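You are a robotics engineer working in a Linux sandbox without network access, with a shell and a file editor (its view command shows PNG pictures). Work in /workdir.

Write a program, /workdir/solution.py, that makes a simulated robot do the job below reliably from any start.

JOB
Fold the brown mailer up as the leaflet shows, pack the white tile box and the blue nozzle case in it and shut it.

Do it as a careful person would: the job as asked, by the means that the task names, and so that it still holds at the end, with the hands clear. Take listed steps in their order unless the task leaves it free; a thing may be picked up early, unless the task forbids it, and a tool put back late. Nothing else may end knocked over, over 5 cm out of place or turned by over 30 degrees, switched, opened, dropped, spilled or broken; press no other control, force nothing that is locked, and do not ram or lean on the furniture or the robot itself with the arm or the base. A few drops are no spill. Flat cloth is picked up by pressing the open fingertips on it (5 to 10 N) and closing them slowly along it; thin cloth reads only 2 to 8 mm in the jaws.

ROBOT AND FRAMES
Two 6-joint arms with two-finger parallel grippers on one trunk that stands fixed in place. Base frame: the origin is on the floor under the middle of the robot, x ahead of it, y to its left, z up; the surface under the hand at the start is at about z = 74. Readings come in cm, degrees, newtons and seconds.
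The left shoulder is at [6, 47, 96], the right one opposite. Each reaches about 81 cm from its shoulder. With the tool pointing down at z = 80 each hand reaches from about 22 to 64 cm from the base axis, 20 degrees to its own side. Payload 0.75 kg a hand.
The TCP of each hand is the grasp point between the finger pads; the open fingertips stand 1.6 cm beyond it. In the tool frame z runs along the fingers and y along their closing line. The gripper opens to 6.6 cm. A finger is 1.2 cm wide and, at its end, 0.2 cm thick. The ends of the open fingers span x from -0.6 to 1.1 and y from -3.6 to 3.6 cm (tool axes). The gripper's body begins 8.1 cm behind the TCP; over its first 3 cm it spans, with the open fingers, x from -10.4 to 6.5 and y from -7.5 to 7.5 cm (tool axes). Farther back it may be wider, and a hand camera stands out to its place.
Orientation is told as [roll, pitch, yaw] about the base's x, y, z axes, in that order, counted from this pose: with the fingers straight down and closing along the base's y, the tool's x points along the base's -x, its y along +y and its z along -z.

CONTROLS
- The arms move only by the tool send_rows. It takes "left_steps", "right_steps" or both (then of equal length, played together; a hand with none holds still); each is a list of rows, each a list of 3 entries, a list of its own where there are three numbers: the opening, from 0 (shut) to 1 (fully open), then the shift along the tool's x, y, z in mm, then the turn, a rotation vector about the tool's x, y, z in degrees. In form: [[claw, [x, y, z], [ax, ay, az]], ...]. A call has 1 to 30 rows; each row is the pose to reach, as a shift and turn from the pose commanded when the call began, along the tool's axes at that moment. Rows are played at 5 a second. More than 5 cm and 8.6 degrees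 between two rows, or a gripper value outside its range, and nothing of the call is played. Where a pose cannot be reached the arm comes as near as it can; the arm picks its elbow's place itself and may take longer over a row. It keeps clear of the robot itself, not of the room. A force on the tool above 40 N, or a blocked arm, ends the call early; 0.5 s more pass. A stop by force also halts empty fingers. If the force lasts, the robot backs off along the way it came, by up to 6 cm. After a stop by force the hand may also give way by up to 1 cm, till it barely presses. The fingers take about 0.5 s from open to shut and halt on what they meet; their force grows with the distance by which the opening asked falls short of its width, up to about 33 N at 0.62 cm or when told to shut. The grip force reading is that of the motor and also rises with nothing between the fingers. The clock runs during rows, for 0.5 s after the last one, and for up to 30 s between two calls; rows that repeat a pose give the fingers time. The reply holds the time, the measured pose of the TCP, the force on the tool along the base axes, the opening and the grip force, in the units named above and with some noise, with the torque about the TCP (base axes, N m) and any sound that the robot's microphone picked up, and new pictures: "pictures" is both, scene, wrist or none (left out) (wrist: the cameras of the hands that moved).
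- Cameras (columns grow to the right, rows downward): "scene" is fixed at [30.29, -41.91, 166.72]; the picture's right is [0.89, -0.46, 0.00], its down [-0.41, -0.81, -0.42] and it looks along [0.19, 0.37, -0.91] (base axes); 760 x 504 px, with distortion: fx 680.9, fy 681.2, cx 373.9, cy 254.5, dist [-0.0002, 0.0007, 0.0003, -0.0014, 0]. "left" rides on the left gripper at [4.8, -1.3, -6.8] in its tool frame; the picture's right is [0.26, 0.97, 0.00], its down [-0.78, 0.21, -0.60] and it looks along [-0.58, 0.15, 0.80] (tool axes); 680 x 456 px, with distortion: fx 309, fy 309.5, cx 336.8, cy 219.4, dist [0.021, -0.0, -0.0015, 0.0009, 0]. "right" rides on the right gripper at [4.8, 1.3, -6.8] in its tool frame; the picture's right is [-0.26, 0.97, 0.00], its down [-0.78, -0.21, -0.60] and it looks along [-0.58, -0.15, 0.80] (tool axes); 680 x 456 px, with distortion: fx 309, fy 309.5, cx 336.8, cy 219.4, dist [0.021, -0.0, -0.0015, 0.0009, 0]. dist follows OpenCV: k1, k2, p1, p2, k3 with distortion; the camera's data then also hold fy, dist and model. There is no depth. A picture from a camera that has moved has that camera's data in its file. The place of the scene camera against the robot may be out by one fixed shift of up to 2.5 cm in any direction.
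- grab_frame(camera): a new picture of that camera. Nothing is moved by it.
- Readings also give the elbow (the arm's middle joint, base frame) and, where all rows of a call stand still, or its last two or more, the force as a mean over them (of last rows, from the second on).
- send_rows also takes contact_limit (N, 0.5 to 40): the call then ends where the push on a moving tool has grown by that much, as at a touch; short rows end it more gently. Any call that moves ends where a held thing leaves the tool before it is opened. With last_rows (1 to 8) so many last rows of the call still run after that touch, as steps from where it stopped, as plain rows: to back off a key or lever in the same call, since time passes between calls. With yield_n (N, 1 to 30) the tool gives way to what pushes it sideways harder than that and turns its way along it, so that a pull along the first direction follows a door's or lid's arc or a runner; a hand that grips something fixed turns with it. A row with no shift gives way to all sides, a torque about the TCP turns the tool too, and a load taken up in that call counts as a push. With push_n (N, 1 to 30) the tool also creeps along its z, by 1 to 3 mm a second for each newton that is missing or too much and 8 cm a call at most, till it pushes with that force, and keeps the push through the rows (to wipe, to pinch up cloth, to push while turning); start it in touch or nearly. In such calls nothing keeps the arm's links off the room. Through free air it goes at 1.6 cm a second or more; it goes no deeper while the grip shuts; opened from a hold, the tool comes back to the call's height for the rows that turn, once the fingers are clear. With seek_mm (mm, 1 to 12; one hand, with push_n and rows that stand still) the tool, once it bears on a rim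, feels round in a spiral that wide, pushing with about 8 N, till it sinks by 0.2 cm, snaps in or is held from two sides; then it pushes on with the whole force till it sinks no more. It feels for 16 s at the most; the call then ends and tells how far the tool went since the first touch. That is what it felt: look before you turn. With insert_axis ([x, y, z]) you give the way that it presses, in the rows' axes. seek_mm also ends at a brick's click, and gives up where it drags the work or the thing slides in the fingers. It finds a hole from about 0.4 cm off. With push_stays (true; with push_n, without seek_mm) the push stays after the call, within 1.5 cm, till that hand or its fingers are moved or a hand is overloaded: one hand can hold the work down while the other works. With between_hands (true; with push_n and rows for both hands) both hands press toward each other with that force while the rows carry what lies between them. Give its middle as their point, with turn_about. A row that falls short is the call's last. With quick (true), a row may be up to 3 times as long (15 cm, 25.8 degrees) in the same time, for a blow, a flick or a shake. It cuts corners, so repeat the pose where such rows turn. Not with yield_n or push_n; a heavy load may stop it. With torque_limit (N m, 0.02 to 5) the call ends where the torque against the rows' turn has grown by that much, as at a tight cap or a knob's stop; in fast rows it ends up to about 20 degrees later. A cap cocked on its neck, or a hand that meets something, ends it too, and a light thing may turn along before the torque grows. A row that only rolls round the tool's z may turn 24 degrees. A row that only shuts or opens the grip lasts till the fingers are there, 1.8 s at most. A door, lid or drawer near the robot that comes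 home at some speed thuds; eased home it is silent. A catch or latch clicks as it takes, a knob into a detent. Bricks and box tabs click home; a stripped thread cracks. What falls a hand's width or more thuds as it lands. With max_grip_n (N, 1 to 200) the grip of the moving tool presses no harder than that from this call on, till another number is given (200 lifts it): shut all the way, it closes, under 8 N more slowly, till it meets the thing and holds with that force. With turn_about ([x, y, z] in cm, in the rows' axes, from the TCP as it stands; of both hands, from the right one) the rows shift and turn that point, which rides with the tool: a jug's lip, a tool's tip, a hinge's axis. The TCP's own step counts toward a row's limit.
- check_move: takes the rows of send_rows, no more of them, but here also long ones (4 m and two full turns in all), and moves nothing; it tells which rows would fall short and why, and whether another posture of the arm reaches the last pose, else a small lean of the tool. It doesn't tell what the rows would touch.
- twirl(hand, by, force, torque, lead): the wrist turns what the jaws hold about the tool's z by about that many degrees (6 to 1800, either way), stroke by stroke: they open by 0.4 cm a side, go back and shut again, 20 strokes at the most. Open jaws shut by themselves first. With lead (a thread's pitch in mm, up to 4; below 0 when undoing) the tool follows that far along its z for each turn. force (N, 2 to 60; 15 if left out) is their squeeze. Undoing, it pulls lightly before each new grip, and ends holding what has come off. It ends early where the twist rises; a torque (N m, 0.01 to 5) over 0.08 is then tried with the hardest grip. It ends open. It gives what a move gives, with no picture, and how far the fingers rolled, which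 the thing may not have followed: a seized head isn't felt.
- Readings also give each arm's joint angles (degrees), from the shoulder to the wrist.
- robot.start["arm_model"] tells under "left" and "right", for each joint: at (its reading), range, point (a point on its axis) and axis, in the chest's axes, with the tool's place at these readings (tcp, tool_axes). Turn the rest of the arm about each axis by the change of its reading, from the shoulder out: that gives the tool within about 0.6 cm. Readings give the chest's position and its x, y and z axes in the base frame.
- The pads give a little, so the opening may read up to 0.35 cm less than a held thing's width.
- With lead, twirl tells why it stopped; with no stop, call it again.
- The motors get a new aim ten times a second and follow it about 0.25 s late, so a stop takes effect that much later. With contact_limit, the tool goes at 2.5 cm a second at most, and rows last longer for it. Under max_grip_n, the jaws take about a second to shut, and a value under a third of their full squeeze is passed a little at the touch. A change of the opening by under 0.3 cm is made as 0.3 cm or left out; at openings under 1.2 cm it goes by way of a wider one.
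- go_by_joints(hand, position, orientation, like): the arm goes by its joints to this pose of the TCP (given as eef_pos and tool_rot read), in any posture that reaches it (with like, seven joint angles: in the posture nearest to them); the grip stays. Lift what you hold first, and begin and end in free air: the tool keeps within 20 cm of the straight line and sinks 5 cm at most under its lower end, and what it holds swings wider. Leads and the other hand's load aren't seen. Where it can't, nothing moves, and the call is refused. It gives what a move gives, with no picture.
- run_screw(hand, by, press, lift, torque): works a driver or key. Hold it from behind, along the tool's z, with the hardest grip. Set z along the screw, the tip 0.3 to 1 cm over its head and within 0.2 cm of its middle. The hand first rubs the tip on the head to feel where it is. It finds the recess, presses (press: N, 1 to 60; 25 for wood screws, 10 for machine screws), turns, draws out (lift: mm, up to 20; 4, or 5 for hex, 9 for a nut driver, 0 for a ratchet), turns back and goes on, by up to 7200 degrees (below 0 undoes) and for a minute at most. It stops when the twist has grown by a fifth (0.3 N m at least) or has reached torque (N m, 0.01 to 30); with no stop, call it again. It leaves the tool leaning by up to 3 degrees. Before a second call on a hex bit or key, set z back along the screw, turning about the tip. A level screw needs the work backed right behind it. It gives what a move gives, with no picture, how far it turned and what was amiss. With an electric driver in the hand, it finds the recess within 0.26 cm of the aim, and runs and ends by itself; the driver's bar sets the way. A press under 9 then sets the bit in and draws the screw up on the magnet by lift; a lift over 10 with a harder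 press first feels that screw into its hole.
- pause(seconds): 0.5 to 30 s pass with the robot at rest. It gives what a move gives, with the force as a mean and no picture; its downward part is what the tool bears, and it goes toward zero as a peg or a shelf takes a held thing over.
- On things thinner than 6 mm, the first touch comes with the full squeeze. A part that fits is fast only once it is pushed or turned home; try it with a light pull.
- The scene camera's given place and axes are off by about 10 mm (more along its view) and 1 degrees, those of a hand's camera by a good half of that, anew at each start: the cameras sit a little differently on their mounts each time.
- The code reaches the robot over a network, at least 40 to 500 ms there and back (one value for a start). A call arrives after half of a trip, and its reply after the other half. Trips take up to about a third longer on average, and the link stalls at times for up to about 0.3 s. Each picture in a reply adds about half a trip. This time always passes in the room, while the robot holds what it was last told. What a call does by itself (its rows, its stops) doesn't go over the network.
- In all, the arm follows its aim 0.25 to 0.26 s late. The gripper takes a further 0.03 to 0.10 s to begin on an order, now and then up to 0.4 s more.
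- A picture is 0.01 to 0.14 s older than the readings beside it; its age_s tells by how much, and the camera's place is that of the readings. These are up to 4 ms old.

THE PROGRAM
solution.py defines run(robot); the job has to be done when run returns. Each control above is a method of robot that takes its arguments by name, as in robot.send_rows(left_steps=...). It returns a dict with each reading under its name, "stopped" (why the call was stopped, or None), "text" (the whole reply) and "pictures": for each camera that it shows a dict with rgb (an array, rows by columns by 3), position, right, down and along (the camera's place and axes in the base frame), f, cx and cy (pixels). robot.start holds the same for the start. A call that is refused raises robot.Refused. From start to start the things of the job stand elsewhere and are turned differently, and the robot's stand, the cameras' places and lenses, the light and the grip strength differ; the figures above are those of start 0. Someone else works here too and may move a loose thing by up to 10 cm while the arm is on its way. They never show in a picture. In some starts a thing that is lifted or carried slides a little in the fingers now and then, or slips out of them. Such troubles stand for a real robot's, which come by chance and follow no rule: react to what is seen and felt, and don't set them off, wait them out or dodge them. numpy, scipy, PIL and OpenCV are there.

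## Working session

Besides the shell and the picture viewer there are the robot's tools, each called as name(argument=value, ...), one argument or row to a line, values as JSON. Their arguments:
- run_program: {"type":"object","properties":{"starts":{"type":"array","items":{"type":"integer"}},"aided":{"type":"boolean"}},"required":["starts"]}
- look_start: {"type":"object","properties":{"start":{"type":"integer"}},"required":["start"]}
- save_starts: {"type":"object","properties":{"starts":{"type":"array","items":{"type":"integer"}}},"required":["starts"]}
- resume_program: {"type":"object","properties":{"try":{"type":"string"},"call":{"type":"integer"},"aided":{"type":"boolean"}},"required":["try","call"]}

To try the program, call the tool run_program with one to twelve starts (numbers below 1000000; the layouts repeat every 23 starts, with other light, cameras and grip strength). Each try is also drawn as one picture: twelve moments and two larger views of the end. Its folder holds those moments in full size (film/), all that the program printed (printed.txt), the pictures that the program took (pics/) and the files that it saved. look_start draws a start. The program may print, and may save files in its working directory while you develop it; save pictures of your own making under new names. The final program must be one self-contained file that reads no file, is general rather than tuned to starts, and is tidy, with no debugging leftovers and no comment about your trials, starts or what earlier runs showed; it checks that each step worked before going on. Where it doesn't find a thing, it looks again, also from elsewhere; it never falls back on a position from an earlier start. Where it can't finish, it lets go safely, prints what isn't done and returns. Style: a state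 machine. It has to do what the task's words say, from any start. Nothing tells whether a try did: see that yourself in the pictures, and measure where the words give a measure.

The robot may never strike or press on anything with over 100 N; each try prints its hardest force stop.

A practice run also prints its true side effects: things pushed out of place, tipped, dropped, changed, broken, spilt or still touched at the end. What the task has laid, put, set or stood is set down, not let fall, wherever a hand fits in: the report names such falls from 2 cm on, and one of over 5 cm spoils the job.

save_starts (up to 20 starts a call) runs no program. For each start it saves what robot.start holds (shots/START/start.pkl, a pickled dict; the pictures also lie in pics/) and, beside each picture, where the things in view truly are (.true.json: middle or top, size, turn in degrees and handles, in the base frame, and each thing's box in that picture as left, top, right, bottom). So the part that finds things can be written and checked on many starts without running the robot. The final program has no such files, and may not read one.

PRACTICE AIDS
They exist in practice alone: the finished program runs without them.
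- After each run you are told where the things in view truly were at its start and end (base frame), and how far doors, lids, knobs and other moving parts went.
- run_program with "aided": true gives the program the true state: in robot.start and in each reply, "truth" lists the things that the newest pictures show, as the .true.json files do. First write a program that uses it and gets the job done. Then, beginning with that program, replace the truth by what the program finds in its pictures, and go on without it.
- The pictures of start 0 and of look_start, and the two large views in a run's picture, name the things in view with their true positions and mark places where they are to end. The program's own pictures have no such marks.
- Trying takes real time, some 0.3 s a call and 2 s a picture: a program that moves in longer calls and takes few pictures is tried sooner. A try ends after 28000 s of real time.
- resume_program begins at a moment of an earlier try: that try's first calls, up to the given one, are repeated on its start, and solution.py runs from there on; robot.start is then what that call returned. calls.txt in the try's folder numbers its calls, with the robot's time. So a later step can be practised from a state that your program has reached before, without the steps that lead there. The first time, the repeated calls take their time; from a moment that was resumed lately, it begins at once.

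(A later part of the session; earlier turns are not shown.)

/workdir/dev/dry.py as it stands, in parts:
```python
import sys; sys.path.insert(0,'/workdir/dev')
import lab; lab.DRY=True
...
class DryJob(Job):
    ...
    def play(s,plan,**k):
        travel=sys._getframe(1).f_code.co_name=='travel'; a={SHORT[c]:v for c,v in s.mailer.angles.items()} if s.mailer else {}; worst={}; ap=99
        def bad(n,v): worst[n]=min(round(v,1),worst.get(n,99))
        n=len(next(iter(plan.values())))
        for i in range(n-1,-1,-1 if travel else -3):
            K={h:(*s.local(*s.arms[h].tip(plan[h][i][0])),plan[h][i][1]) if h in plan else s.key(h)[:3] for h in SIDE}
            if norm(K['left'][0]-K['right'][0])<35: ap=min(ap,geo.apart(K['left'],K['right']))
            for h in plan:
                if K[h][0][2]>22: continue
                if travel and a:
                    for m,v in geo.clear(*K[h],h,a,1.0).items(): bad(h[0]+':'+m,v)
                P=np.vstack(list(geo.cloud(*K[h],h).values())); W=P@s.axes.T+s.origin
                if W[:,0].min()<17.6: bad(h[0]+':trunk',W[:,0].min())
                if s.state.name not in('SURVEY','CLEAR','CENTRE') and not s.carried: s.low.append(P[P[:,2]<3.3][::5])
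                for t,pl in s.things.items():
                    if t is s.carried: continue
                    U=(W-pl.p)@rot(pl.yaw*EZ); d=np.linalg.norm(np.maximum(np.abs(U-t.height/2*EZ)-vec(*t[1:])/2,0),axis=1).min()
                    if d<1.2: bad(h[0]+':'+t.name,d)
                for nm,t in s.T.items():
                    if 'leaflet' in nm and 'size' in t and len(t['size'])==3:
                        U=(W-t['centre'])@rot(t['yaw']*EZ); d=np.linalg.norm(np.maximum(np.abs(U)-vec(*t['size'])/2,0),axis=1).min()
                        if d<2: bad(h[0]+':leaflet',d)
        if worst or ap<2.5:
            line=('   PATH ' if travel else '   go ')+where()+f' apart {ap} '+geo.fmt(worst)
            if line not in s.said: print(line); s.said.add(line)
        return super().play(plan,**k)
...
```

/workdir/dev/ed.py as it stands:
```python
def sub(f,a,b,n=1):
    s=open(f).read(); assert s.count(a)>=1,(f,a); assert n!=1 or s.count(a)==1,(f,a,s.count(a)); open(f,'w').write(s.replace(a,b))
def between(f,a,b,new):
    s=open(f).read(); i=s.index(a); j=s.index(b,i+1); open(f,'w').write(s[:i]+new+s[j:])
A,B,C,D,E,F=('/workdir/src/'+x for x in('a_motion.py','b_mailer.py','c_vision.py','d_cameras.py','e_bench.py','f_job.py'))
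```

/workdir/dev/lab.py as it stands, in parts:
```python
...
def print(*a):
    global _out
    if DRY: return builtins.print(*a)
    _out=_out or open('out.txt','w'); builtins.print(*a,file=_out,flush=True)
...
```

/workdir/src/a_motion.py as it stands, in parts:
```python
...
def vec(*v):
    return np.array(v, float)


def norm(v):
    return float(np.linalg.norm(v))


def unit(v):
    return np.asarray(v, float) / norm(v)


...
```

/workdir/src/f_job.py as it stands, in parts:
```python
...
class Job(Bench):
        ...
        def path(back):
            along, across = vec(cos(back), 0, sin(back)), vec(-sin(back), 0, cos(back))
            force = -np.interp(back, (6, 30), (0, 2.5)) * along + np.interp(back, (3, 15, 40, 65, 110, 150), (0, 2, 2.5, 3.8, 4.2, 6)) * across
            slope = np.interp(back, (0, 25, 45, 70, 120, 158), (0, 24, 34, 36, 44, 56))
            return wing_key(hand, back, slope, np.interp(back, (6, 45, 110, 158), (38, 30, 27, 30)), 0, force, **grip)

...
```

View /workdir/shots/15/pics/000_scene.png

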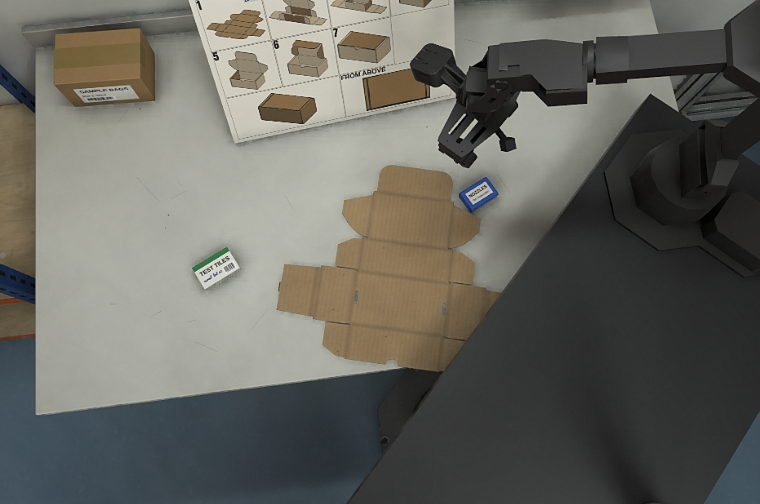

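```bash
cd /workdir; cat > /tmp/e.py <<'EOF'
import sys; sys.path.insert(0,'/workdir/dev')
from ed import *
sub('/workdir/dev/dry.py',"""d=np.linalg.norm(np.maximum(np.abs(U)-vec(*t['size'])/2,0),axis=1).min()
                        if d<2:""","""d=np.maximum(np.linalg.norm(np.maximum(np.abs(U)-vec(*t['size'])/2,0),axis=1),U@unit(vec(0,-26.5,19.3))).min()
                        if d<5:""")
EOF
python3 /tmp/e.py; python3 dev/dry.py NONE 15 2>&1 | grep leaflet | cut -c1-200; grep -n "def cloud" -A22 dev/geo.py | cut -c1-220
```

```text
45:def cloud(p,R,g,hand): return {k:v@R.T+p for k,v in parts(g,hand).items()}
46-def clear(p,R,g,hand,A,lim=1.0):
47-    T=frames(A); out={}
48-    for k,P in cloud(p,R,g,hand).items():
49-        if P[:,2].min()<lim and k[:3]!='tip': out[k+'/table']=round(P[:,2].min(),1)
50-        for n,(Q,t) in T.items():
51-            if n=='base' or (abs(Q[2,2]-1)<1e-6 and abs(t[2])<1e-6): continue
52-            U=(P-t)@Q; ij=np.clip(np.round((U[:,:2]+35)*10).astype(int),0,699); d=DT[n][ij[:,1],ij[:,0]]; dz=U[:,2]-.14
53-            D=np.hypot(d,np.maximum(np.abs(dz)-.14,0)); m=D.min()
54-            if m<lim:
55-                z=dz[d==0]
56-                if len(z) and z.min()<.14 and z.max()>-.14: m=-min(z.max()+.14,.14-z.min())
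57-                out[k+'/'+n]=round(m,1)
58-    return out
59-def apart(a,b):
60-    from scipy.spatial import cKDTree
61-    P=np.vstack(list(cloud(*a,'left').values())); Q=np.vstack(list(cloud(*b,'right').values())); return round(cKDTree(P).query(Q)[0].min(),1)
62-def tool(z,x):
63-    z=unit(z); x=np.array(x,float); x=unit(x-z*(x@z)); return np.stack([x,np.cross(z,x),z],1)
64-_s=pickle.load(open('/workdir/shots/11/start.pkl','rb')); CH={h:Chain(_s['arm_model'][h]) for h in('left','right')}
65-def joints(h,p,R,q0=None,c=(32,0,74)):
66-    P=np.array(c)+p-1.6*R[:,2]
67-    if q0 is not None: return CH[h].ik(P,R,q0)
```

```bash
cd /workdir; cp -r src /tmp/src_058; python3 -c "import time; print(time.time()+90*60)" > dev/deadline
```

```text
(no output)
```

run_program(
  starts=[0,1,2,7,9,15,21,6,12,16,17,18],
  aided=true,
)

```text
start 0: the program ran to its end; ended at 798 s after 450 calls; force stops 0; side effects: none; picture: runs/058_start0/film.png
truly, at the start (base frame, cm): brown mailer middle [39.3, -17.6, 74.1], turned -97.0 degrees; white tile box middle [43.8, 12.0, 74.8], turned -64.0 degrees; brown mailer inside top [39.7, -17.6, 74.3], turned -97.0 degrees; blue nozzle case middle [60.2, -37.0, 74.9], turned -65.0 degrees; brown mailer right inner wall middle [37.2, -35.6, 74.1], turned to -0.0 degrees (shut 90.0, open 0.0); brown mailer right wall top middle [37.6, -32.3, 74.1], turned to -0.0 degrees (shut 90.0, open 0.0); brown mailer right outer wall middle [38.0, -28.9, 74.1], turned to -0.0 degrees (shut 90.0, open 0.0); brown mailer right front ear middle [30.6, -26.7, 74.1], turned to -0.0 degrees (shut 90.0, open 0.0); brown mailer right back ear middle [45.6, -28.4, 74.1], turned to 0.0 degrees (shut 90.0, open 0.0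); brown mailer right lid wing middle [53.3, -28.7, 74.1], turned to 0.0 degrees (shut 90.0, open 0.0); brown mailer left front ear middle [32.9, -6.8, 74.1], turned to -0.0 degrees (shut 90.0, open 0.0); brown mailer front wall middle [31.6, -16.7, 74.1], turned to 0.0 degrees (shut 90.0, open 0.0); brown mailer back wall middle [46.9, -18.5, 74.1], turned to -0.0 degrees (shut 90.0, open 0.0); brown mailer left inner wall middle [41.3, 0.4, 74.1], turned to -0.0 degrees (shut 90.0, open 0.0); brown mailer left wall top middle [40.9, -2.9, 74.1], turned to -0.0 degrees (shut 90.0, open 0.0); brown mailer left outer wall middle [40.5, -6.3, 74.1], turned to -0.0 degrees (shut 90.0, open 0.0)
truly, at the end (base frame, cm): brown mailer right wall top middle [36.0, -7.9, 80.3], turned to 88.2 degrees (shut 90.0, open 0.0); brown mailer left wall top middle [37.4, 8.1, 80.2], turned to 94.2 degrees (shut 90.0, open 0.0); brown mailer right outer wall middle [35.9, -8.2, 77.2], turned to 89.5 degrees (shut 90.0, open 0.0); brown mailer left outer wall middle [37.5, 8.4, 77.2], turned to 89.6 degrees (shut 90.0, open 0.0); brown mailer right inner wall middle [36.0, -7.5, 77.3], turned to 91.1 degrees (shut 90.0, open 0.0); brown mailer right lid wing middle [36.2, -7.1, 77.8], turned to 91.0 degrees (shut 90.0, open 0.0); brown mailer left lid wing middle [37.5, 7.2, 77.8], turned to 90.6 degrees (shut 90.0, open 0.0); brown mailer left inner wall middle [37.4, 7.7, 77.2], turned to 85.1 degrees (shut 90.0, open 0.0); brown mailer lid middle [36.7, 0.1, 80.0], turned to 91.5 degrees (shut 90.0, open 0.0); brown mailer front wall middle [32.0, 0.5, 77.2], turned to 89.2 degrees (shut 90.0, open 0.0); brown mailer tuck flap middle [32.3, 0.5, 77.1], turned to 88.1 degrees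 (shut 90.0, open 0.0); brown mailer back wall middle [41.3, -0.3, 77.2], turned to 91.3 degrees (shut 90.0, open 0.0)
truly, parts that move: brown mailer right inner wall turns from 90 (shut) to 0 (open) degrees: -0 at the start, -0 to 110.8 on the way, 91.1 at the end; brown mailer right wall top turns from 90 (shut) to 0 (open) degrees: -0 at the start, -0 to 99.6 on the way, 88.2 at the end; brown mailer right outer wall turns from 90 (shut) to 0 (open) degrees: -0 at the start, -0 to 90.4 on the way, 89.5 at the end; brown mailer right front ear turns from 90 (shut) to 0 (open) degrees: -0 at the start, -0 to 172 on the way, 89.4 at the end; brown mailer right back ear turns from 90 (shut) to 0 (open) degrees: 0 at the start, -25.5 to 172 on the way, 89.4 at the end; brown mailer right lid wing turns from 90 (shut) to 0 (open) degrees: 0 at the start, -0.1 to 172 on the way, 91 at the end; brown mailer left front ear turns from 90 (shut) to 0 (open) degrees: -0 at the start, -0 to 172 on the way, 89.4 at the end; brown mailer front wall turns from 90 (shut) to 0 (open) degrees: 0 at the start, 0 to 132.4 on the way, 89.2 at the end

start 1: the program ran to its end; ended at 749 s after 479 calls; force stops 0; side effects: none; picture: runs/058_start1/film.png
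truly, at the start (base frame, cm): brown mailer middle [26.6, -0.1, 74.1], turned -106.0 degrees; white tile box middle [27.5, 28.8, 74.8], turned -115.0 degrees; brown mailer inside top [27.0, -0.2, 74.3], turned -106.0 degrees; blue nozzle case middle [49.0, -28.3, 74.9], turned -108.0 degrees; brown mailer left wall top middle [30.8, 14.1, 74.1], turned to -0.0 degrees (shut 90.0, open 0.0); brown mailer left inner wall middle [31.7, 17.3, 74.1], turned to -0.0 degrees (shut 90.0, open 0.0); brown mailer left outer wall middle [29.8, 10.9, 74.1], turned to -0.0 degrees (shut 90.0, open 0.0); brown mailer left back ear middle [36.7, 7.4, 74.1], turned to 0.0 degrees (shut 90.0, open 0.0); brown mailer left front ear middle [22.2, 11.7, 74.1], turned to -0.0 degrees (shut 90.0, open 0.0); brown mailer left lid wing middle [43.9, 4.7, 74.1], turned to 0.0 degrees (shut 90.0, open 0.0); brown mailer back wall middle [34.0, -2.2, 74.1], turned to -0.0 degrees (shut 90.0, open 0.0); brown mailer front wall middle [19.3, 2.1, 74.1], turned to 0.0 degrees (shut 90.0, open 0.0); brown mailer right back ear middle [31.0, -11.8, 74.1], turned to 0.0 degrees (shut 90.0, open 0.0); brown mailer right lid wing middle [38.5, -13.4, 74.1], turned to 0.0 degrees (shut 90.0, open 0.0); brown mailer right outer wall middle [23.4, -11.0, 74.1], turned to -0.0 degrees (shut 90.0, open 0.0); brown mailer right wall top middle [22.5, -14.2, 74.1], turned to -0.0 degrees (shut 90.0, open 0.0)
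truly, at the end (base frame, cm): brown mailer middle [36.0, -0.3, 74.1], turned -92.0 degrees; brown mailer right wall top middle [35.7, -8.3, 80.2], turned to 94.4 degrees (shut 90.0, open 0.0); brown mailer left wall top middle [36.3, 7.7, 80.3], turned to 90.0 degrees (shut 90.0, open 0.0); brown mailer right outer wall middle [35.7, -8.7, 77.2], turned to 89.6 degrees (shut 90.0, open 0.0); brown mailer right lid wing middle [36.0, -7.6, 77.8], turned to 89.2 degrees (shut 90.0, open 0.0); brown mailer left outer wall middle [36.3, 8.0, 77.2], turned to 89.5 degrees (shut 90.0, open 0.0); brown mailer right inner wall middle [35.8, -8.0, 77.2], turned to 84.9 degrees (shut 90.0, open 0.0); brown mailer left lid wing middle [36.4, 6.9, 77.8], turned to 90.1 degrees (shut 90.0, open 0.0); brown mailer left inner wall middle [36.2, 7.3, 77.3], turned to 89.3 degrees (shut 90.0, open 0.0); brown mailer lid middle [36.0, -0.3, 80.0], turned to 91.5 degrees (shut 90.0, open 0.0); brown mailer front wall middle [31.3, -0.2, 77.2], turned to 89.2 degrees (shut 90.0, open 0.0); brown mailer tuck flap middle [31.6, -0.2, 77.1], turned to 88.1 degrees (shut 90.0, open 0.0); brown mailer back wall middle [40.6, -0.5, 77.2], turned to 91.3 degrees (shut 90.0, open 0.0)
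truly, parts that move: brown mailer left wall top turns from 90 (shut) to 0 (open) degrees: -0 at the start, -0.1 to 100.2 on the way, 90 at the end; brown mailer left inner wall turns from 90 (shut) to 0 (open) degrees: -0 at the start, -0 to 112.5 on the way, 89.3 at the end; brown mailer left outer wall turns from 90 (shut) to 0 (open) degrees: -0 at the start, -0 to 90.5 on the way, 89.5 at the end; brown mailer left back ear turns from 90 (shut) to 0 (open) degrees: 0 at the start, -25.6 to 130.6 on the way, 89.4 at the end; brown mailer left front ear turns from 90 (shut) to 0 (open) degrees: -0 at the start, -0 to 172 on the way, 89.4 at the end; brown mailer left lid wing turns from 90 (shut) to 0 (open) degrees: 0 at the start, -1.2 to 172 on the way, 90.1 at the end; brown mailer back wall turns from 90 (shut) to 0 (open) degrees: -0 at the start, -0.1 to 146.2 on the way, 91.3 at the end; brown mailer front wall turns from 90 (shut) to 0 (open) degrees: 0 at the start, 0 to 131.6 on the way, 89.2 at the end

start 2: the program ran to its end; ended at 1045 s after 606 calls; force stops 4, the hardest at 52 N; side effects: none; picture: runs/058_start2/film.png
truly, at the start (base frame, cm): brown mailer middle [35.6, -19.1, 74.1], turned -79.0 degrees; white tile box middle [44.7, 13.2, 74.8], turned -81.0 degrees; brown mailer inside top [36.0, -19.0, 74.3], turned -79.0 degrees; blue nozzle case middle [57.6, -42.1, 74.9], turned -77.0 degrees; brown mailer right inner wall middle [39.2, -36.8, 74.1], turned to -0.0 degrees (shut 90.0, open 0.0); brown mailer right wall top middle [38.6, -33.6, 74.1], turned to -0.0 degrees (shut 90.0, open 0.0); brown mailer right outer wall middle [37.9, -30.3, 74.1], turned to -0.0 degrees (shut 90.0, open 0.0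); brown mailer left inner wall middle [32.1, -1.4, 74.1], turned to -0.0 degrees (shut 90.0, open 0.0); brown mailer left wall top middle [32.7, -4.6, 74.1], turned to -0.0 degrees (shut 90.0, open 0.0); brown mailer left outer wall middle [33.4, -7.9, 74.1], turned to -0.0 degrees (shut 90.0, open 0.0); brown mailer left front ear middle [26.3, -10.8, 74.1], turned to -0.0 degrees (shut 90.0, open 0.0); brown mailer right back ear middle [45.0, -27.4, 74.1], turned to 0.0 degrees (shut 90.0, open 0.0); brown mailer right front ear middle [30.2, -30.4, 74.1], turned to -0.0 degrees (shut 90.0, open 0.0); brown mailer left back ear middle [41.1, -7.8, 74.1], turned to 0.0 degrees (shut 90.0, open 0.0); brown mailer right lid wing middle [52.4, -25.3, 74.1], turned to 0.0 degrees (shut 90.0, open 0.0); brown mailer front wall middle [28.1, -20.6, 74.1], turned to 0.0 degrees (shut 90.0, open 0.0)
truly, at the end (base frame, cm): brown mailer right wall top middle [40.2, -7.8, 80.2], turned to 91.6 degrees (shut 90.0, open 0.0); brown mailer left wall top middle [44.2, 7.8, 80.2], turned to 94.0 degrees (shut 90.0, open 0.0); brown mailer right outer wall middle [40.1, -8.1, 77.2], turned to 89.5 degrees (shut 90.0, open 0.0); brown mailer right lid wing middle [40.6, -7.0, 77.8], turned to 89.8 degrees (shut 90.0, open 0.0); brown mailer right inner wall middle [40.3, -7.4, 77.3], turned to 87.7 degrees (shut 90.0, open 0.0); brown mailer left outer wall middle [44.3, 8.1, 77.2], turned to 89.6 degrees (shut 90.0, open 0.0); brown mailer left lid wing middle [44.2, 7.0, 77.8], turned to 89.0 degrees (shut 90.0, open 0.0); brown mailer left inner wall middle [44.1, 7.4, 77.2], turned to 85.3 degrees (shut 90.0, open 0.0); brown mailer front wall middle [37.6, 1.1, 77.2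], turned to 89.2 degrees (shut 90.0, open 0.0); brown mailer tuck flap middle [37.9, 1.1, 77.1], turned to 88.1 degrees (shut 90.0, open 0.0); brown mailer lid middle [42.2, 0.0, 80.0], turned to 91.5 degrees (shut 90.0, open 0.0); brown mailer back wall middle [46.6, -1.1, 77.2], turned to 91.3 degrees (shut 90.0, open 0.0)
truly, parts that move: brown mailer right inner wall turns from 90 (shut) to 0 (open) degrees: -0 at the start, -0 to 114.1 on the way, 87.7 at the end; brown mailer right wall top turns from 90 (shut) to 0 (open) degrees: -0 at the start, -0 to 99.6 on the way, 91.6 at the end; brown mailer right outer wall turns from 90 (shut) to 0 (open) degrees: -0 at the start, -0 to 90.4 on the way, 89.5 at the end; brown mailer left inner wall turns from 90 (shut) to 0 (open) degrees: -0 at the start, -0 to 114.1 on the way, 85.3 at the end; brown mailer left wall top turns from 90 (shut) to 0 (open) degrees: -0 at the start, -0 to 100.2 on the way, 94 at the end; brown mailer left outer wall turns from 90 (shut) to 0 (open) degrees: -0 at the start, -0 to 90.5 on the way, 89.6 at the end; brown mailer left front ear turns from 90 (shut) to 0 (open) degrees: -0 at the start, -0 to 172 on the way, 89.4 at the end; brown mailer right back ear turns from 90 (shut) to 0 (open) degrees: 0 at the start, -27.9 to 172 on the way, 89.4 at the end

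start 7: the program ran to its end; ended at 855 s after 556 calls; force stops 0; side effects: none; picture: runs/058_start7/film.png
truly, at the start (base frame, cm): brown mailer middle [28.7, -6.9, 74.1], turned -96.0 degrees; white tile box middle [40.7, 14.3, 74.8], turned -46.0 degrees; brown mailer inside top [29.1, -7.0, 74.3], turned -96.0 degrees; blue nozzle case middle [46.4, -35.4, 74.9], turned -84.0 degrees; brown mailer right lid wing middle [42.8, -17.9, 74.1], turned to 0.0 degrees (shut 90.0, open 0.0); brown mailer right back ear middle [35.1, -17.7, 74.1], turned to 0.0 degrees (shut 90.0, open 0.0); brown mailer left outer wall middle [30.0, 4.4, 74.1], turned to -0.0 degrees (shut 90.0, open 0.0); brown mailer left front ear middle [22.3, 3.9, 74.1], turned to -0.0 degrees (shut 90.0, open 0.0); brown mailer left wall top middle [30.3, 7.8, 74.1], turned to -0.0 degrees (shut 90.0, open 0.0); brown mailer right inner wall middle [26.7, -24.9, 74.1], turned to -0.0 degrees (shut 90.0, open 0.0); brown mailer right wall top middle [27.1, -21.6, 74.1], turned to -0.0 degrees (shut 90.0, open 0.0); brown mailer left back ear middle [37.3, 2.2, 74.1], turned to 0.0 degrees (shut 90.0, open 0.0); brown mailer left inner wall middle [30.7, 11.1, 74.1], turned to -0.0 degrees (shut 90.0, open 0.0); brown mailer right outer wall middle [27.4, -18.2, 74.1], turned to -0.0 degrees (shut 90.0, open 0.0); brown mailer front wall middle [21.1, -6.1, 74.1], turned to 0.0 degrees (shut 90.0, open 0.0); brown mailer lid middle [43.9, -8.6, 74.1], turned to -0.0 degrees (shut 90.0, open 0.0)
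truly, at the end (base frame, cm): brown mailer left wall top middle [35.8, 8.9, 80.3], turned to 79.9 degrees (shut 90.0, open 0.0); brown mailer right wall top middle [34.5, -7.0, 80.2], turned to 94.0 degrees (shut 90.0, open 0.0); brown mailer left outer wall middle [35.8, 9.3, 77.2], turned to 89.6 degrees (shut 90.0, open 0.0); brown mailer left inner wall middle [35.7, 8.6, 77.4], turned to 99.4 degrees (shut 90.0, open 0.0); brown mailer left lid wing middle [35.9, 8.1, 77.8], turned to 90.2 degrees (shut 90.0, open 0.0); brown mailer right outer wall middle [34.5, -7.4, 77.2], turned to 89.6 degrees (shut 90.0, open 0.0); brown mailer right lid wing middle [34.7, -6.3, 77.8], turned to 89.0 degrees (shut 90.0, open 0.0); brown mailer right inner wall middle [34.5, -6.7, 77.2], turned to 85.3 degrees (shut 90.0, open 0.0); brown mailer lid middle [35.2, 0.9, 80.0], turned to 91.5 degrees (shut 90.0, open 0.0); brown mailer front wall middle [30.4, 1.3, 77.2], turned to 89.2 degrees (shut 90.0, open 0.0); brown mailer tuck flap middle [30.7, 1.3, 77.1], turned to 88.1 degrees (shut 90.0, open 0.0); brown mailer back wall middle [39.7, 0.6, 77.2], turned to 91.2 degrees (shut 90.0, open 0.0)
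truly, parts that move: brown mailer right lid wing turns from 90 (shut) to 0 (open) degrees: 0 at the start, -0.2 to 172 on the way, 89 at the end; brown mailer right back ear turns from 90 (shut) to 0 (open) degrees: 0 at the start, -21.7 to 172 on the way, 89.4 at the end; brown mailer left outer wall turns from 90 (shut) to 0 (open) degrees: -0 at the start, -0 to 90.5 on the way, 89.6 at the end; brown mailer left front ear turns from 90 (shut) to 0 (open) degrees: -0 at the start, -0 to 172 on the way, 89.4 at the end; brown mailer left wall top turns from 90 (shut) to 0 (open) degrees: -0 at the start, -0 to 99.1 on the way, 79.9 at the end; brown mailer right inner wall turns from 90 (shut) to 0 (open) degrees: -0 at the start, -0 to 117.7 on the way, 85.3 at the end; brown mailer right wall top turns from 90 (shut) to 0 (open) degrees: -0 at the start, -0 to 99.5 on the way, 94 at the end; brown mailer left back ear turns from 90 (shut) to 0 (open) degrees: 0 at the start, -21.7 to 126.2 on the way, 89.4 at the end

start 9: the program ran to its end; ended at 1051 s after 552 calls; force stops 4, the hardest at 45 N; side effects: none; picture: runs/058_start9/film.png
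truly, at the start (base frame, cm): brown mailer middle [41.0, -14.8, 74.1], turned -106.0 degrees; white tile box middle [44.5, 15.1, 74.8], turned -78.0 degrees; brown mailer inside top [41.4, -14.9, 74.3], turned -106.0 degrees; blue nozzle case middle [48.6, -41.2, 74.9], turned -119.0 degrees; brown mailer left front ear middle [36.5, -3.2, 74.1], turned to -0.0 degrees (shut 90.0, open 0.0); brown mailer left wall top middle [45.0, -0.6, 74.1], turned to -0.0 degrees (shut 90.0, open 0.0); brown mailer left inner wall middle [45.9, 2.6, 74.1], turned to -0.0 degrees (shut 90.0, open 0.0); brown mailer left outer wall middle [44.1, -3.8, 74.1], turned to -0.0 degrees (shut 90.0, open 0.0); brown mailer right inner wall middle [36.2, -32.2, 74.1], turned to -0.0 degrees (shut 90.0, open 0.0); brown mailer right wall top middle [37.1, -29.1, 74.1], turned to -0.0 degrees (shut 90.0, open 0.0); brown mailer right back ear middle [45.6, -26.5, 74.1], turned to 0.0 degrees (shut 90.0, open 0.0); brown mailer right outer wall middle [38.0, -25.8, 74.1], turned to -0.0 degrees (shut 90.0, open 0.0); brown mailer front wall middle [33.7, -12.8, 74.1], turned to 0.0 degrees (shut 90.0, open 0.0); brown mailer right lid wing middle [53.1, -28.0, 74.1], turned to 0.0 degrees (shut 90.0, open 0.0); brown mailer left back ear middle [51.0, -7.2, 74.1], turned to 0.0 degrees (shut 90.0, open 0.0); brown mailer right front ear middle [31.1, -22.4, 74.1], turned to -0.0 degrees (shut 90.0, open 0.0)
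truly, at the end (base frame, cm): brown mailer right wall top middle [38.1, -18.1, 80.2], turned to 91.9 degrees (shut 90.0, open 0.0); brown mailer right outer wall middle [38.0, -18.4, 77.2], turned to 89.6 degrees (shut 90.0, open 0.0); brown mailer right lid wing middle [38.5, -17.4, 77.8], turned to 90.4 degrees (shut 90.0, open 0.0); brown mailer right inner wall middle [38.2, -17.7, 77.3], turned to 87.4 degrees (shut 90.0, open 0.0); brown mailer lid middle [40.4, -10.4, 80.0], turned to 91.5 degrees (shut 90.0, open 0.0); brown mailer front wall middle [35.9, -9.1, 77.2], turned to 89.2 degrees (shut 90.0, open 0.0); brown mailer tuck flap middle [36.2, -9.2, 77.1], turned to 88.1 degrees (shut 90.0, open 0.0); brown mailer back wall middle [44.8, -11.7, 77.2], turned to 91.2 degrees (shut 90.0, open 0.0); brown mailer left wall top middle [42.7, -2.7, 80.2], turned to 94.2 degrees (shut 90.0, open 0.0); brown mailer left lid wing middle [42.6, -3.5, 77.8], turned to 89.0 degrees (shut 90.0, open 0.0); brown mailer left inner wall middle [42.6, -3.1, 77.2], turned to 85.1 degrees (shut 90.0, open 0.0); brown mailer left outer wall middle [42.8, -2.4, 77.2], turned to 89.6 degrees (shut 90.0, open 0.0)
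truly, parts that move: brown mailer left front ear turns from 90 (shut) to 0 (open) degrees: -0 at the start, -0 to 172 on the way, 89.4 at the end; brown mailer left wall top turns from 90 (shut) to 0 (open) degrees: -0 at the start, -0 to 99.2 on the way, 94.2 at the end; brown mailer left inner wall turns from 90 (shut) to 0 (open) degrees: -0 at the start, -0 to 115 on the way, 85.1 at the end; brown mailer left outer wall turns from 90 (shut) to 0 (open) degrees: -0 at the start, -0 to 90.5 on the way, 89.6 at the end; brown mailer right inner wall turns from 90 (shut) to 0 (open) degrees: -0 at the start, -0 to 118.1 on the way, 87.4 at the end; brown mailer right wall top turns from 90 (shut) to 0 (open) degrees: -0 at the start, -0 to 99.5 on the way, 91.9 at the end; brown mailer right back ear turns from 90 (shut) to 0 (open) degrees: 0 at the start, -24.6 to 172 on the way, 89.4 at the end; brown mailer right outer wall turns from 90 (shut) to 0 (open) degrees: -0 at the start, -0 to 90.5 on the way, 89.6 at the end

start 15: the program ran to its end; ended at 1153 s after 659 calls; force stops 2, the hardest at 51 N; side effects: none; picture: runs/058_start15/film.png
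truly, at the start (base frame, cm): brown mailer middle [30.4, -5.7, 74.1], turned -150.0 degrees; white tile box middle [59.2, 9.2, 74.8], turned -109.0 degrees; brown mailer inside top [30.6, -6.0, 74.3], turned -150.0 degrees; blue nozzle case middle [31.2, -30.0, 74.9], turned -109.0 degrees; brown mailer right lid wing middle [29.8, -23.6, 74.1], turned to 0.0 degrees (shut 90.0, open 0.0); brown mailer tuck flap middle [41.6, -25.1, 74.1], turned to -0.0 degrees (shut 90.0, open 0.0); brown mailer lid middle [38.0, -18.9, 74.1], turned to -0.0 degrees (shut 90.0, open 0.0); brown mailer right back ear middle [25.5, -17.2, 74.1], turned to 0.0 degrees (shut 90.0, open 0.0); brown mailer back wall middle [34.3, -12.4, 74.1], turned to -0.0 degrees (shut 90.0, open 0.0); brown mailer left lid wing middle [46.1, -14.2, 74.1], turned to 0.0 degrees (shut 90.0, open 0.0); brown mailer left back ear middle [42.8, -7.3, 74.1], turned to 0.0 degrees (shut 90.0, open 0.0); brown mailer right outer wall middle [20.5, -11.4, 74.1], turned to -0.0 degrees (shut 90.0, open 0.0); brown mailer right wall top middle [17.6, -13.1, 74.1], turned to -0.0 degrees (shut 90.0, open 0.0); brown mailer right inner wall middle [14.7, -14.7, 74.1], turned to -0.0 degrees (shut 90.0, open 0.0); leaflet middle [66.5, -33.0, 87.3], turned -129.0 degrees; brown mailer left outer wall middle [40.3, 0.0, 74.1], turned to -0.0 degrees (shut 90.0, open 0.0)
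truly, at the end (base frame, cm): brown mailer middle [40.5, -3.9, 74.1], turned -102.0 degrees; brown mailer right wall top middle [38.8, -11.8, 80.3], turned to 86.7 degrees (shut 90.0, open 0.0); brown mailer right outer wall middle [38.8, -12.1, 77.2], turned to 89.5 degrees (shut 90.0, open 0.0); brown mailer right inner wall middle [38.9, -11.4, 77.3], turned to 92.7 degrees (shut 90.0, open 0.0); brown mailer lid middle [40.5, -3.9, 80.0], turned to 91.5 degrees (shut 90.0, open 0.0); brown mailer left wall top middle [42.1, 3.9, 80.2], turned to 93.9 degrees (shut 90.0, open 0.0); brown mailer front wall middle [35.9, -2.9, 77.2], turned to 89.2 degrees (shut 90.0, open 0.0); brown mailer tuck flap middle [36.2, -3.0, 77.1], turned to 88.1 degrees (shut 90.0, open 0.0); brown mailer left outer wall middle [42.2, 4.3, 77.2], turned to 89.6 degrees (shut 90.0, open 0.0); brown mailer left inner wall middle [42.0, 3.6, 77.2], turned to 85.4 degrees (shut 90.0, open 0.0); brown mailer left lid wing middle [42.1, 3.1, 77.8], turned to 90.7 degrees (shut 90.0, open 0.0); brown mailer back wall middle [45.0, -4.9, 77.2], turned to 91.3 degrees (shut 90.0, open 0.0); leaflet middle [66.5, -33.0, 87.3], turned -129.0 degrees
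truly, parts that move: brown mailer right lid wing turns from 90 (shut) to 0 (open) degrees: 0 at the start, -0.5 to 172 on the way, 89.9 at the end; brown mailer tuck flap turns from 90 (shut) to 0 (open) degrees: -0 at the start, -0 to 112.4 on the way, 88.1 at the end; brown mailer lid turns from 90 (shut) to 0 (open) degrees: -0 at the start, -94.1 to 91.5 on the way, 91.5 at the end; brown mailer right back ear turns from 90 (shut) to 0 (open) degrees: 0 at the start, -32.1 to 172 on the way, 89.4 at the end; brown mailer back wall turns from 90 (shut) to 0 (open) degrees: -0 at the start, -1 to 148.7 on the way, 91.3 at the end; brown mailer left lid wing turns from 90 (shut) to 0 (open) degrees: 0 at the start, -2.1 to 172 on the way, 90.7 at the end; brown mailer left back ear turns from 90 (shut) to 0 (open) degrees: 0 at the start, -32.1 to 122.7 on the way, 89.4 at the end; brown mailer right outer wall turns from 90 (shut) to 0 (open) degrees: -0 at the start, -0 to 90.4 on the way, 89.5 at the end

start 21: the program ran to its end; ended at 1007 s after 516 calls; force stops 1, the hardest at 40 N; side effects: none; picture: runs/058_start21/film.png
truly, at the start (base frame, cm): brown mailer middle [38.8, -25.5, 74.1], turned -75.0 degrees; white tile box middle [54.4, 12.9, 74.8], turned -83.0 degrees; brown mailer inside top [39.2, -25.4, 74.3], turned -75.0 degrees; blue nozzle case middle [50.3, -38.6, 74.9], turned -85.0 degrees; brown mailer right front ear middle [34.1, -37.1, 74.1], turned to -0.0 degrees (shut 90.0, open 0.0); brown mailer front wall middle [31.4, -27.5, 74.1], turned to 0.0 degrees (shut 90.0, open 0.0); brown mailer right outer wall middle [41.7, -36.6, 74.1], turned to -0.0 degrees (shut 90.0, open 0.0); brown mailer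 right wall top middle [42.6, -39.8, 74.1], turned to -0.0 degrees (shut 90.0, open 0.0); brown mailer right inner wall middle [43.4, -43.0, 74.1], turned to -0.0 degrees (shut 90.0, open 0.0); brown mailer left front ear middle [29.0, -17.8, 74.1], turned to -0.0 degrees (shut 90.0, open 0.0); brown mailer right back ear middle [48.7, -33.3, 74.1], turned to 0.0 degrees (shut 90.0, open 0.0); brown mailer back wall middle [46.3, -23.6, 74.1], turned to -0.0 degrees (shut 90.0, open 0.0); brown mailer left outer wall middle [35.9, -14.5, 74.1], turned to -0.0 degrees (shut 90.0, open 0.0); brown mailer left wall top middle [35.1, -11.2, 74.1], turned to -0.0 degrees (shut 90.0, open 0.0); brown mailer left back ear middle [43.6, -13.9, 74.1], turned to 0.0 degrees (shut 90.0, open 0.0); brown mailer left inner wall middle [34.2, -8.0, 74.1], turned to -0.0 degrees (shut 90.0, open 0.0)
truly, at the end (base frame, cm): brown mailer right wall top middle [34.2, -8.9, 80.3], turned to 88.9 degrees (shut 90.0, open 0.0); brown mailer left wall top middle [35.3, 7.2, 80.3], turned to 89.2 degrees (shut 90.0, open 0.0); brown mailer right outer wall middle [34.2, -9.2, 77.2], turned to 89.5 degrees (shut 90.0, open 0.0); brown mailer right inner wall middle [34.2, -8.5, 77.3], turned to 90.4 degrees (shut 90.0, open 0.0); brown mailer right lid wing middle [34.4, -8.0, 77.8], turned to 91.4 degrees (shut 90.0, open 0.0); brown mailer left outer wall middle [35.3, 7.5, 77.2], turned to 89.5 degrees (shut 90.0, open 0.0); brown mailer left inner wall middle [35.2, 6.8, 77.3], turned to 90.1 degrees (shut 90.0, open 0.0); brown mailer left lid wing middle [35.4, 6.3, 77.8], turned to 89.9 degrees (shut 90.0, open 0.0); brown mailer lid middle [34.8, -0.9, 80.0], turned to 91.5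 degrees (shut 90.0, open 0.0); brown mailer front wall middle [30.0, -0.5, 77.2], turned to 89.2 degrees (shut 90.0, open 0.0); brown mailer tuck flap middle [30.3, -0.6, 77.1], turned to 88.1 degrees (shut 90.0, open 0.0); brown mailer back wall middle [39.3, -1.2, 77.2], turned to 91.3 degrees (shut 90.0, open 0.0)
truly, parts that move: brown mailer right front ear turns from 90 (shut) to 0 (open) degrees: -0 at the start, -0.4 to 172 on the way, 89.4 at the end; brown mailer front wall turns from 90 (shut) to 0 (open) degrees: 0 at the start, 0 to 134.6 on the way, 89.2 at the end; brown mailer right outer wall turns from 90 (shut) to 0 (open) degrees: -0 at the start, -0 to 90.5 on the way, 89.5 at the end; brown mailer right wall top turns from 90 (shut) to 0 (open) degrees: -0 at the start, -0.1 to 99.5 on the way, 88.9 at the end; brown mailer right inner wall turns from 90 (shut) to 0 (open) degrees: -0 at the start, -0 to 110.4 on the way, 90.4 at the end; brown mailer left front ear turns from 90 (shut) to 0 (open) degrees: -0 at the start, -0.4 to 172 on the way, 89.4 at the end; brown mailer right back ear turns from 90 (shut) to 0 (open) degrees: 0 at the start, -20 to 172 on the way, 89.4 at the end; brown mailer back wall turns from 90 (shut) to 0 (open) degrees: -0 at the start, -0 to 144.3 on the way, 91.3 at the end

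start 6: the program ran to its end; ended at 861 s after 575 calls; force stops 4, the hardest at 47 N; side effects: none; picture: runs/058_start6/film.png
truly, at the start (base frame, cm): brown mailer middle [34.1, -6.0, 74.1], turned -106.0 degrees; white tile box middle [38.6, 28.7, 74.8], turned -97.0 degrees; brown mailer inside top [34.5, -6.1, 74.3], turned -106.0 degrees; blue nozzle case middle [29.2, -31.3, 74.9], turned -117.0 degrees; brown mailer left inner wall middle [39.0, 11.4, 74.1], turned to -0.0 degrees (shut 90.0, open 0.0); brown mailer left wall top middle [38.1, 8.2, 74.1], turned to -0.0 degrees (shut 90.0, open 0.0); brown mailer left outer wall middle [37.2, 5.0, 74.1], turned to -0.0 degrees (shut 90.0, open 0.0); brown mailer left back ear middle [44.0, 1.6, 74.1], turned to 0.0 degrees (shut 90.0, open 0.0); brown mailer left front ear middle [29.5, 5.7, 74.1], turned to -0.0 degrees (shut 90.0, open 0.0); brown mailer left lid wing middle [51.2, -1.1, 74.1], turned to 0.0 degrees (shut 90.0, open 0.0); brown mailer right back ear middle [38.6, -17.7, 74.1], turned to 0.0 degrees (shut 90.0, open 0.0); brown mailer right wall top middle [30.0, -20.2, 74.1], turned to -0.0 degrees (shut 90.0, open 0.0); brown mailer right inner wall middle [29.2, -23.4, 74.1], turned to -0.0 degrees (shut 90.0, open 0.0); brown mailer back wall middle [41.5, -8.1, 74.1], turned to -0.0 degrees (shut 90.0, open 0.0); brown mailer right outer wall middle [31.0, -17.0, 74.1], turned to -0.0 degrees (shut 90.0, open 0.0); brown mailer front wall middle [26.7, -3.9, 74.1], turned to 0.0 degrees (shut 90.0, open 0.0)
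truly, at the end (base frame, cm): brown mailer right wall top middle [41.6, -13.8, 80.2], turned to 94.5 degrees (shut 90.0, open 0.0); brown mailer right outer wall middle [41.5, -14.2, 77.2], turned to 89.6 degrees (shut 90.0, open 0.0); brown mailer right lid wing middle [41.9, -13.1, 77.8], turned to 89.2 degrees (shut 90.0, open 0.0); brown mailer right inner wall middle [41.6, -13.5, 77.2], turned to 84.8 degrees (shut 90.0, open 0.0); brown mailer lid middle [42.7, -5.9, 80.0], turned to 91.5 degrees (shut 90.0, open 0.0); brown mailer front wall middle [38.0, -5.2, 77.2], turned to 89.3 degrees (shut 90.0, open 0.0); brown mailer tuck flap middle [38.3, -5.3, 77.1], turned to 88.1 degrees (shut 90.0, open 0.0); brown mailer back wall middle [47.2, -6.5, 77.2], turned to 91.1 degrees (shut 90.0, open 0.0); brown mailer left wall top middle [43.8, 2.1, 80.2], turned to 95.0 degrees (shut 90.0, open 0.0); brown mailer left outer wall middle [43.8, 2.4, 77.2], turned to 89.6 degrees (shut 90.0, open 0.0); brown mailer left inner wall middle [43.7, 1.7, 77.2], turned to 85.0 degrees (shut 90.0, open 0.0); brown mailer left lid wing middle [43.8, 1.3, 77.9], turned to 88.3 degrees (shut 90.0, open 0.0)
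truly, parts that move: brown mailer left inner wall turns from 90 (shut) to 0 (open) degrees: -0 at the start, -0 to 115.9 on the way, 85 at the end; brown mailer left wall top turns from 90 (shut) to 0 (open) degrees: -0 at the start, -0 to 100.1 on the way, 95 at the end; brown mailer left outer wall turns from 90 (shut) to 0 (open) degrees: -0 at the start, -0 to 90.5 on the way, 89.6 at the end; brown mailer left back ear turns from 90 (shut) to 0 (open) degrees: 0 at the start, -23.8 to 121.3 on the way, 89.4 at the end; brown mailer left front ear turns from 90 (shut) to 0 (open) degrees: -0 at the start, -0 to 172 on the way, 89.4 at the end; brown mailer left lid wing turns from 90 (shut) to 0 (open) degrees: 0 at the start, 0 to 172 on the way, 88.3 at the end; brown mailer right back ear turns from 90 (shut) to 0 (open) degrees: 0 at the start, -23.8 to 172 on the way, 89.4 at the end; brown mailer right wall top turns from 90 (shut) to 0 (open) degrees: -0 at the start, -0 to 99.6 on the way, 94.5 at the end

start 12: the program ran to its end; ended at 842 s after 549 calls; force stops 5, the hardest at 50 N; side effects: none; picture: runs/058_start12/film.png
truly, at the start (base frame, cm): brown mailer middle [36.8, -14.6, 74.1], turned -72.0 degrees; white tile box middle [47.7, 12.8, 74.8], turned -108.0 degrees; brown mailer inside top [37.1, -14.5, 74.3], turned -72.0 degrees; blue nozzle case middle [32.8, -51.2, 74.9], turned -64.0 degrees; brown mailer left wall top middle [32.2, -0.6, 74.1], turned to -0.0 degrees (shut 90.0, open 0.0); brown mailer left inner wall middle [31.2, 2.6, 74.1], turned to -0.0 degrees (shut 90.0, open 0.0); brown mailer left outer wall middle [33.2, -3.8, 74.1], turned to -0.0 degrees (shut 90.0, open 0.0);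 brown mailer left front ear middle [26.5, -7.4, 74.1], turned to -0.0 degrees (shut 90.0, open 0.0); brown mailer left back ear middle [40.8, -2.8, 74.1], turned to 0.0 degrees (shut 90.0, open 0.0); brown mailer front wall middle [29.5, -17.0, 74.1], turned to 0.0 degrees (shut 90.0, open 0.0); brown mailer right inner wall middle [42.4, -31.8, 74.1], turned to -0.0 degrees (shut 90.0, open 0.0); brown mailer right wall top middle [41.4, -28.7, 74.1], turned to -0.0 degrees (shut 90.0, open 0.0); brown mailer back wall middle [44.1, -12.2, 74.1], turned to -0.0 degrees (shut 90.0, open 0.0); brown mailer left lid wing middle [48.3, -1.0, 74.1], turned to 0.0 degrees (shut 90.0, open 0.0); brown mailer right outer wall middle [40.3, -25.5, 74.1], turned to -0.0 degrees (shut 90.0, open 0.0); brown mailer right front ear middle [32.7, -26.5, 74.1], turned to -0.0 degrees (shut 90.0, open 0.0)
truly, at the end (base frame, cm): brown mailer right wall top middle [36.9, -9.8, 80.3], turned to 90.3 degrees (shut 90.0, open 0.0); brown mailer right outer wall middle [36.8, -10.1, 77.2], turned to 89.5 degrees (shut 90.0, open 0.0); brown mailer right lid wing middle [37.5, -9.2, 77.8], turned to 89.7 degrees (shut 90.0, open 0.0); brown mailer right inner wall middle [37.1, -9.5, 77.3], turned to 89.0 degrees (shut 90.0, open 0.0); brown mailer left wall top middle [44.6, 4.3, 80.3], turned to 86.5 degrees (shut 90.0, open 0.0); brown mailer lid middle [40.8, -2.8, 80.0], turned to 91.5 degrees (shut 90.0, open 0.0); brown mailer left outer wall middle [44.7, 4.6, 77.2], turned to 89.5 degrees (shut 90.0, open 0.0); brown mailer back wall middle [44.8, -4.9, 77.2], turned to 91.1 degrees (shut 90.0, open 0.0); brown mailer left inner wall middle [44.4, 4.0, 77.3], turned to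 92.8 degrees (shut 90.0, open 0.0); brown mailer left lid wing middle [44.4, 3.5, 77.8], turned to 89.6 degrees (shut 90.0, open 0.0); brown mailer tuck flap middle [36.9, -0.7, 77.1], turned to 88.1 degrees (shut 90.0, open 0.0); brown mailer front wall middle [36.6, -0.5, 77.2], turned to 89.3 degrees (shut 90.0, open 0.0); leaflet middle [66.6, -31.7, 87.3], turned -108.0 degrees
truly, parts that move: brown mailer left wall top turns from 90 (shut) to 0 (open) degrees: -0 at the start, -0 to 99.3 on the way, 86.5 at the end; brown mailer left inner wall turns from 90 (shut) to 0 (open) degrees: -0 at the start, -0 to 111.7 on the way, 92.8 at the end; brown mailer left outer wall turns from 90 (shut) to 0 (open) degrees: -0 at the start, -0 to 90.5 on the way, 89.5 at the end; brown mailer left front ear turns from 90 (shut) to 0 (open) degrees: -0 at the start, -0 to 172 on the way, 89.4 at the end; brown mailer left back ear turns from 90 (shut) to 0 (open) degrees: 0 at the start, -26.4 to 125.3 on the way, 89.4 at the end; brown mailer front wall turns from 90 (shut) to 0 (open) degrees: 0 at the start, 0 to 131 on the way, 89.3 at the end; brown mailer right inner wall turns from 90 (shut) to 0 (open) degrees: -0 at the start, -0 to 111 on the way, 89 at the end; brown mailer right wall top turns from 90 (shut) to 0 (open) degrees: -0 at the start, -0.1 to 99.1 on the way, 90.3 at the end

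start 16: the program ran to its end; ended at 922 s after 567 calls; force stops 4, the hardest at 51 N; side effects: none; picture: runs/058_start16/film.png
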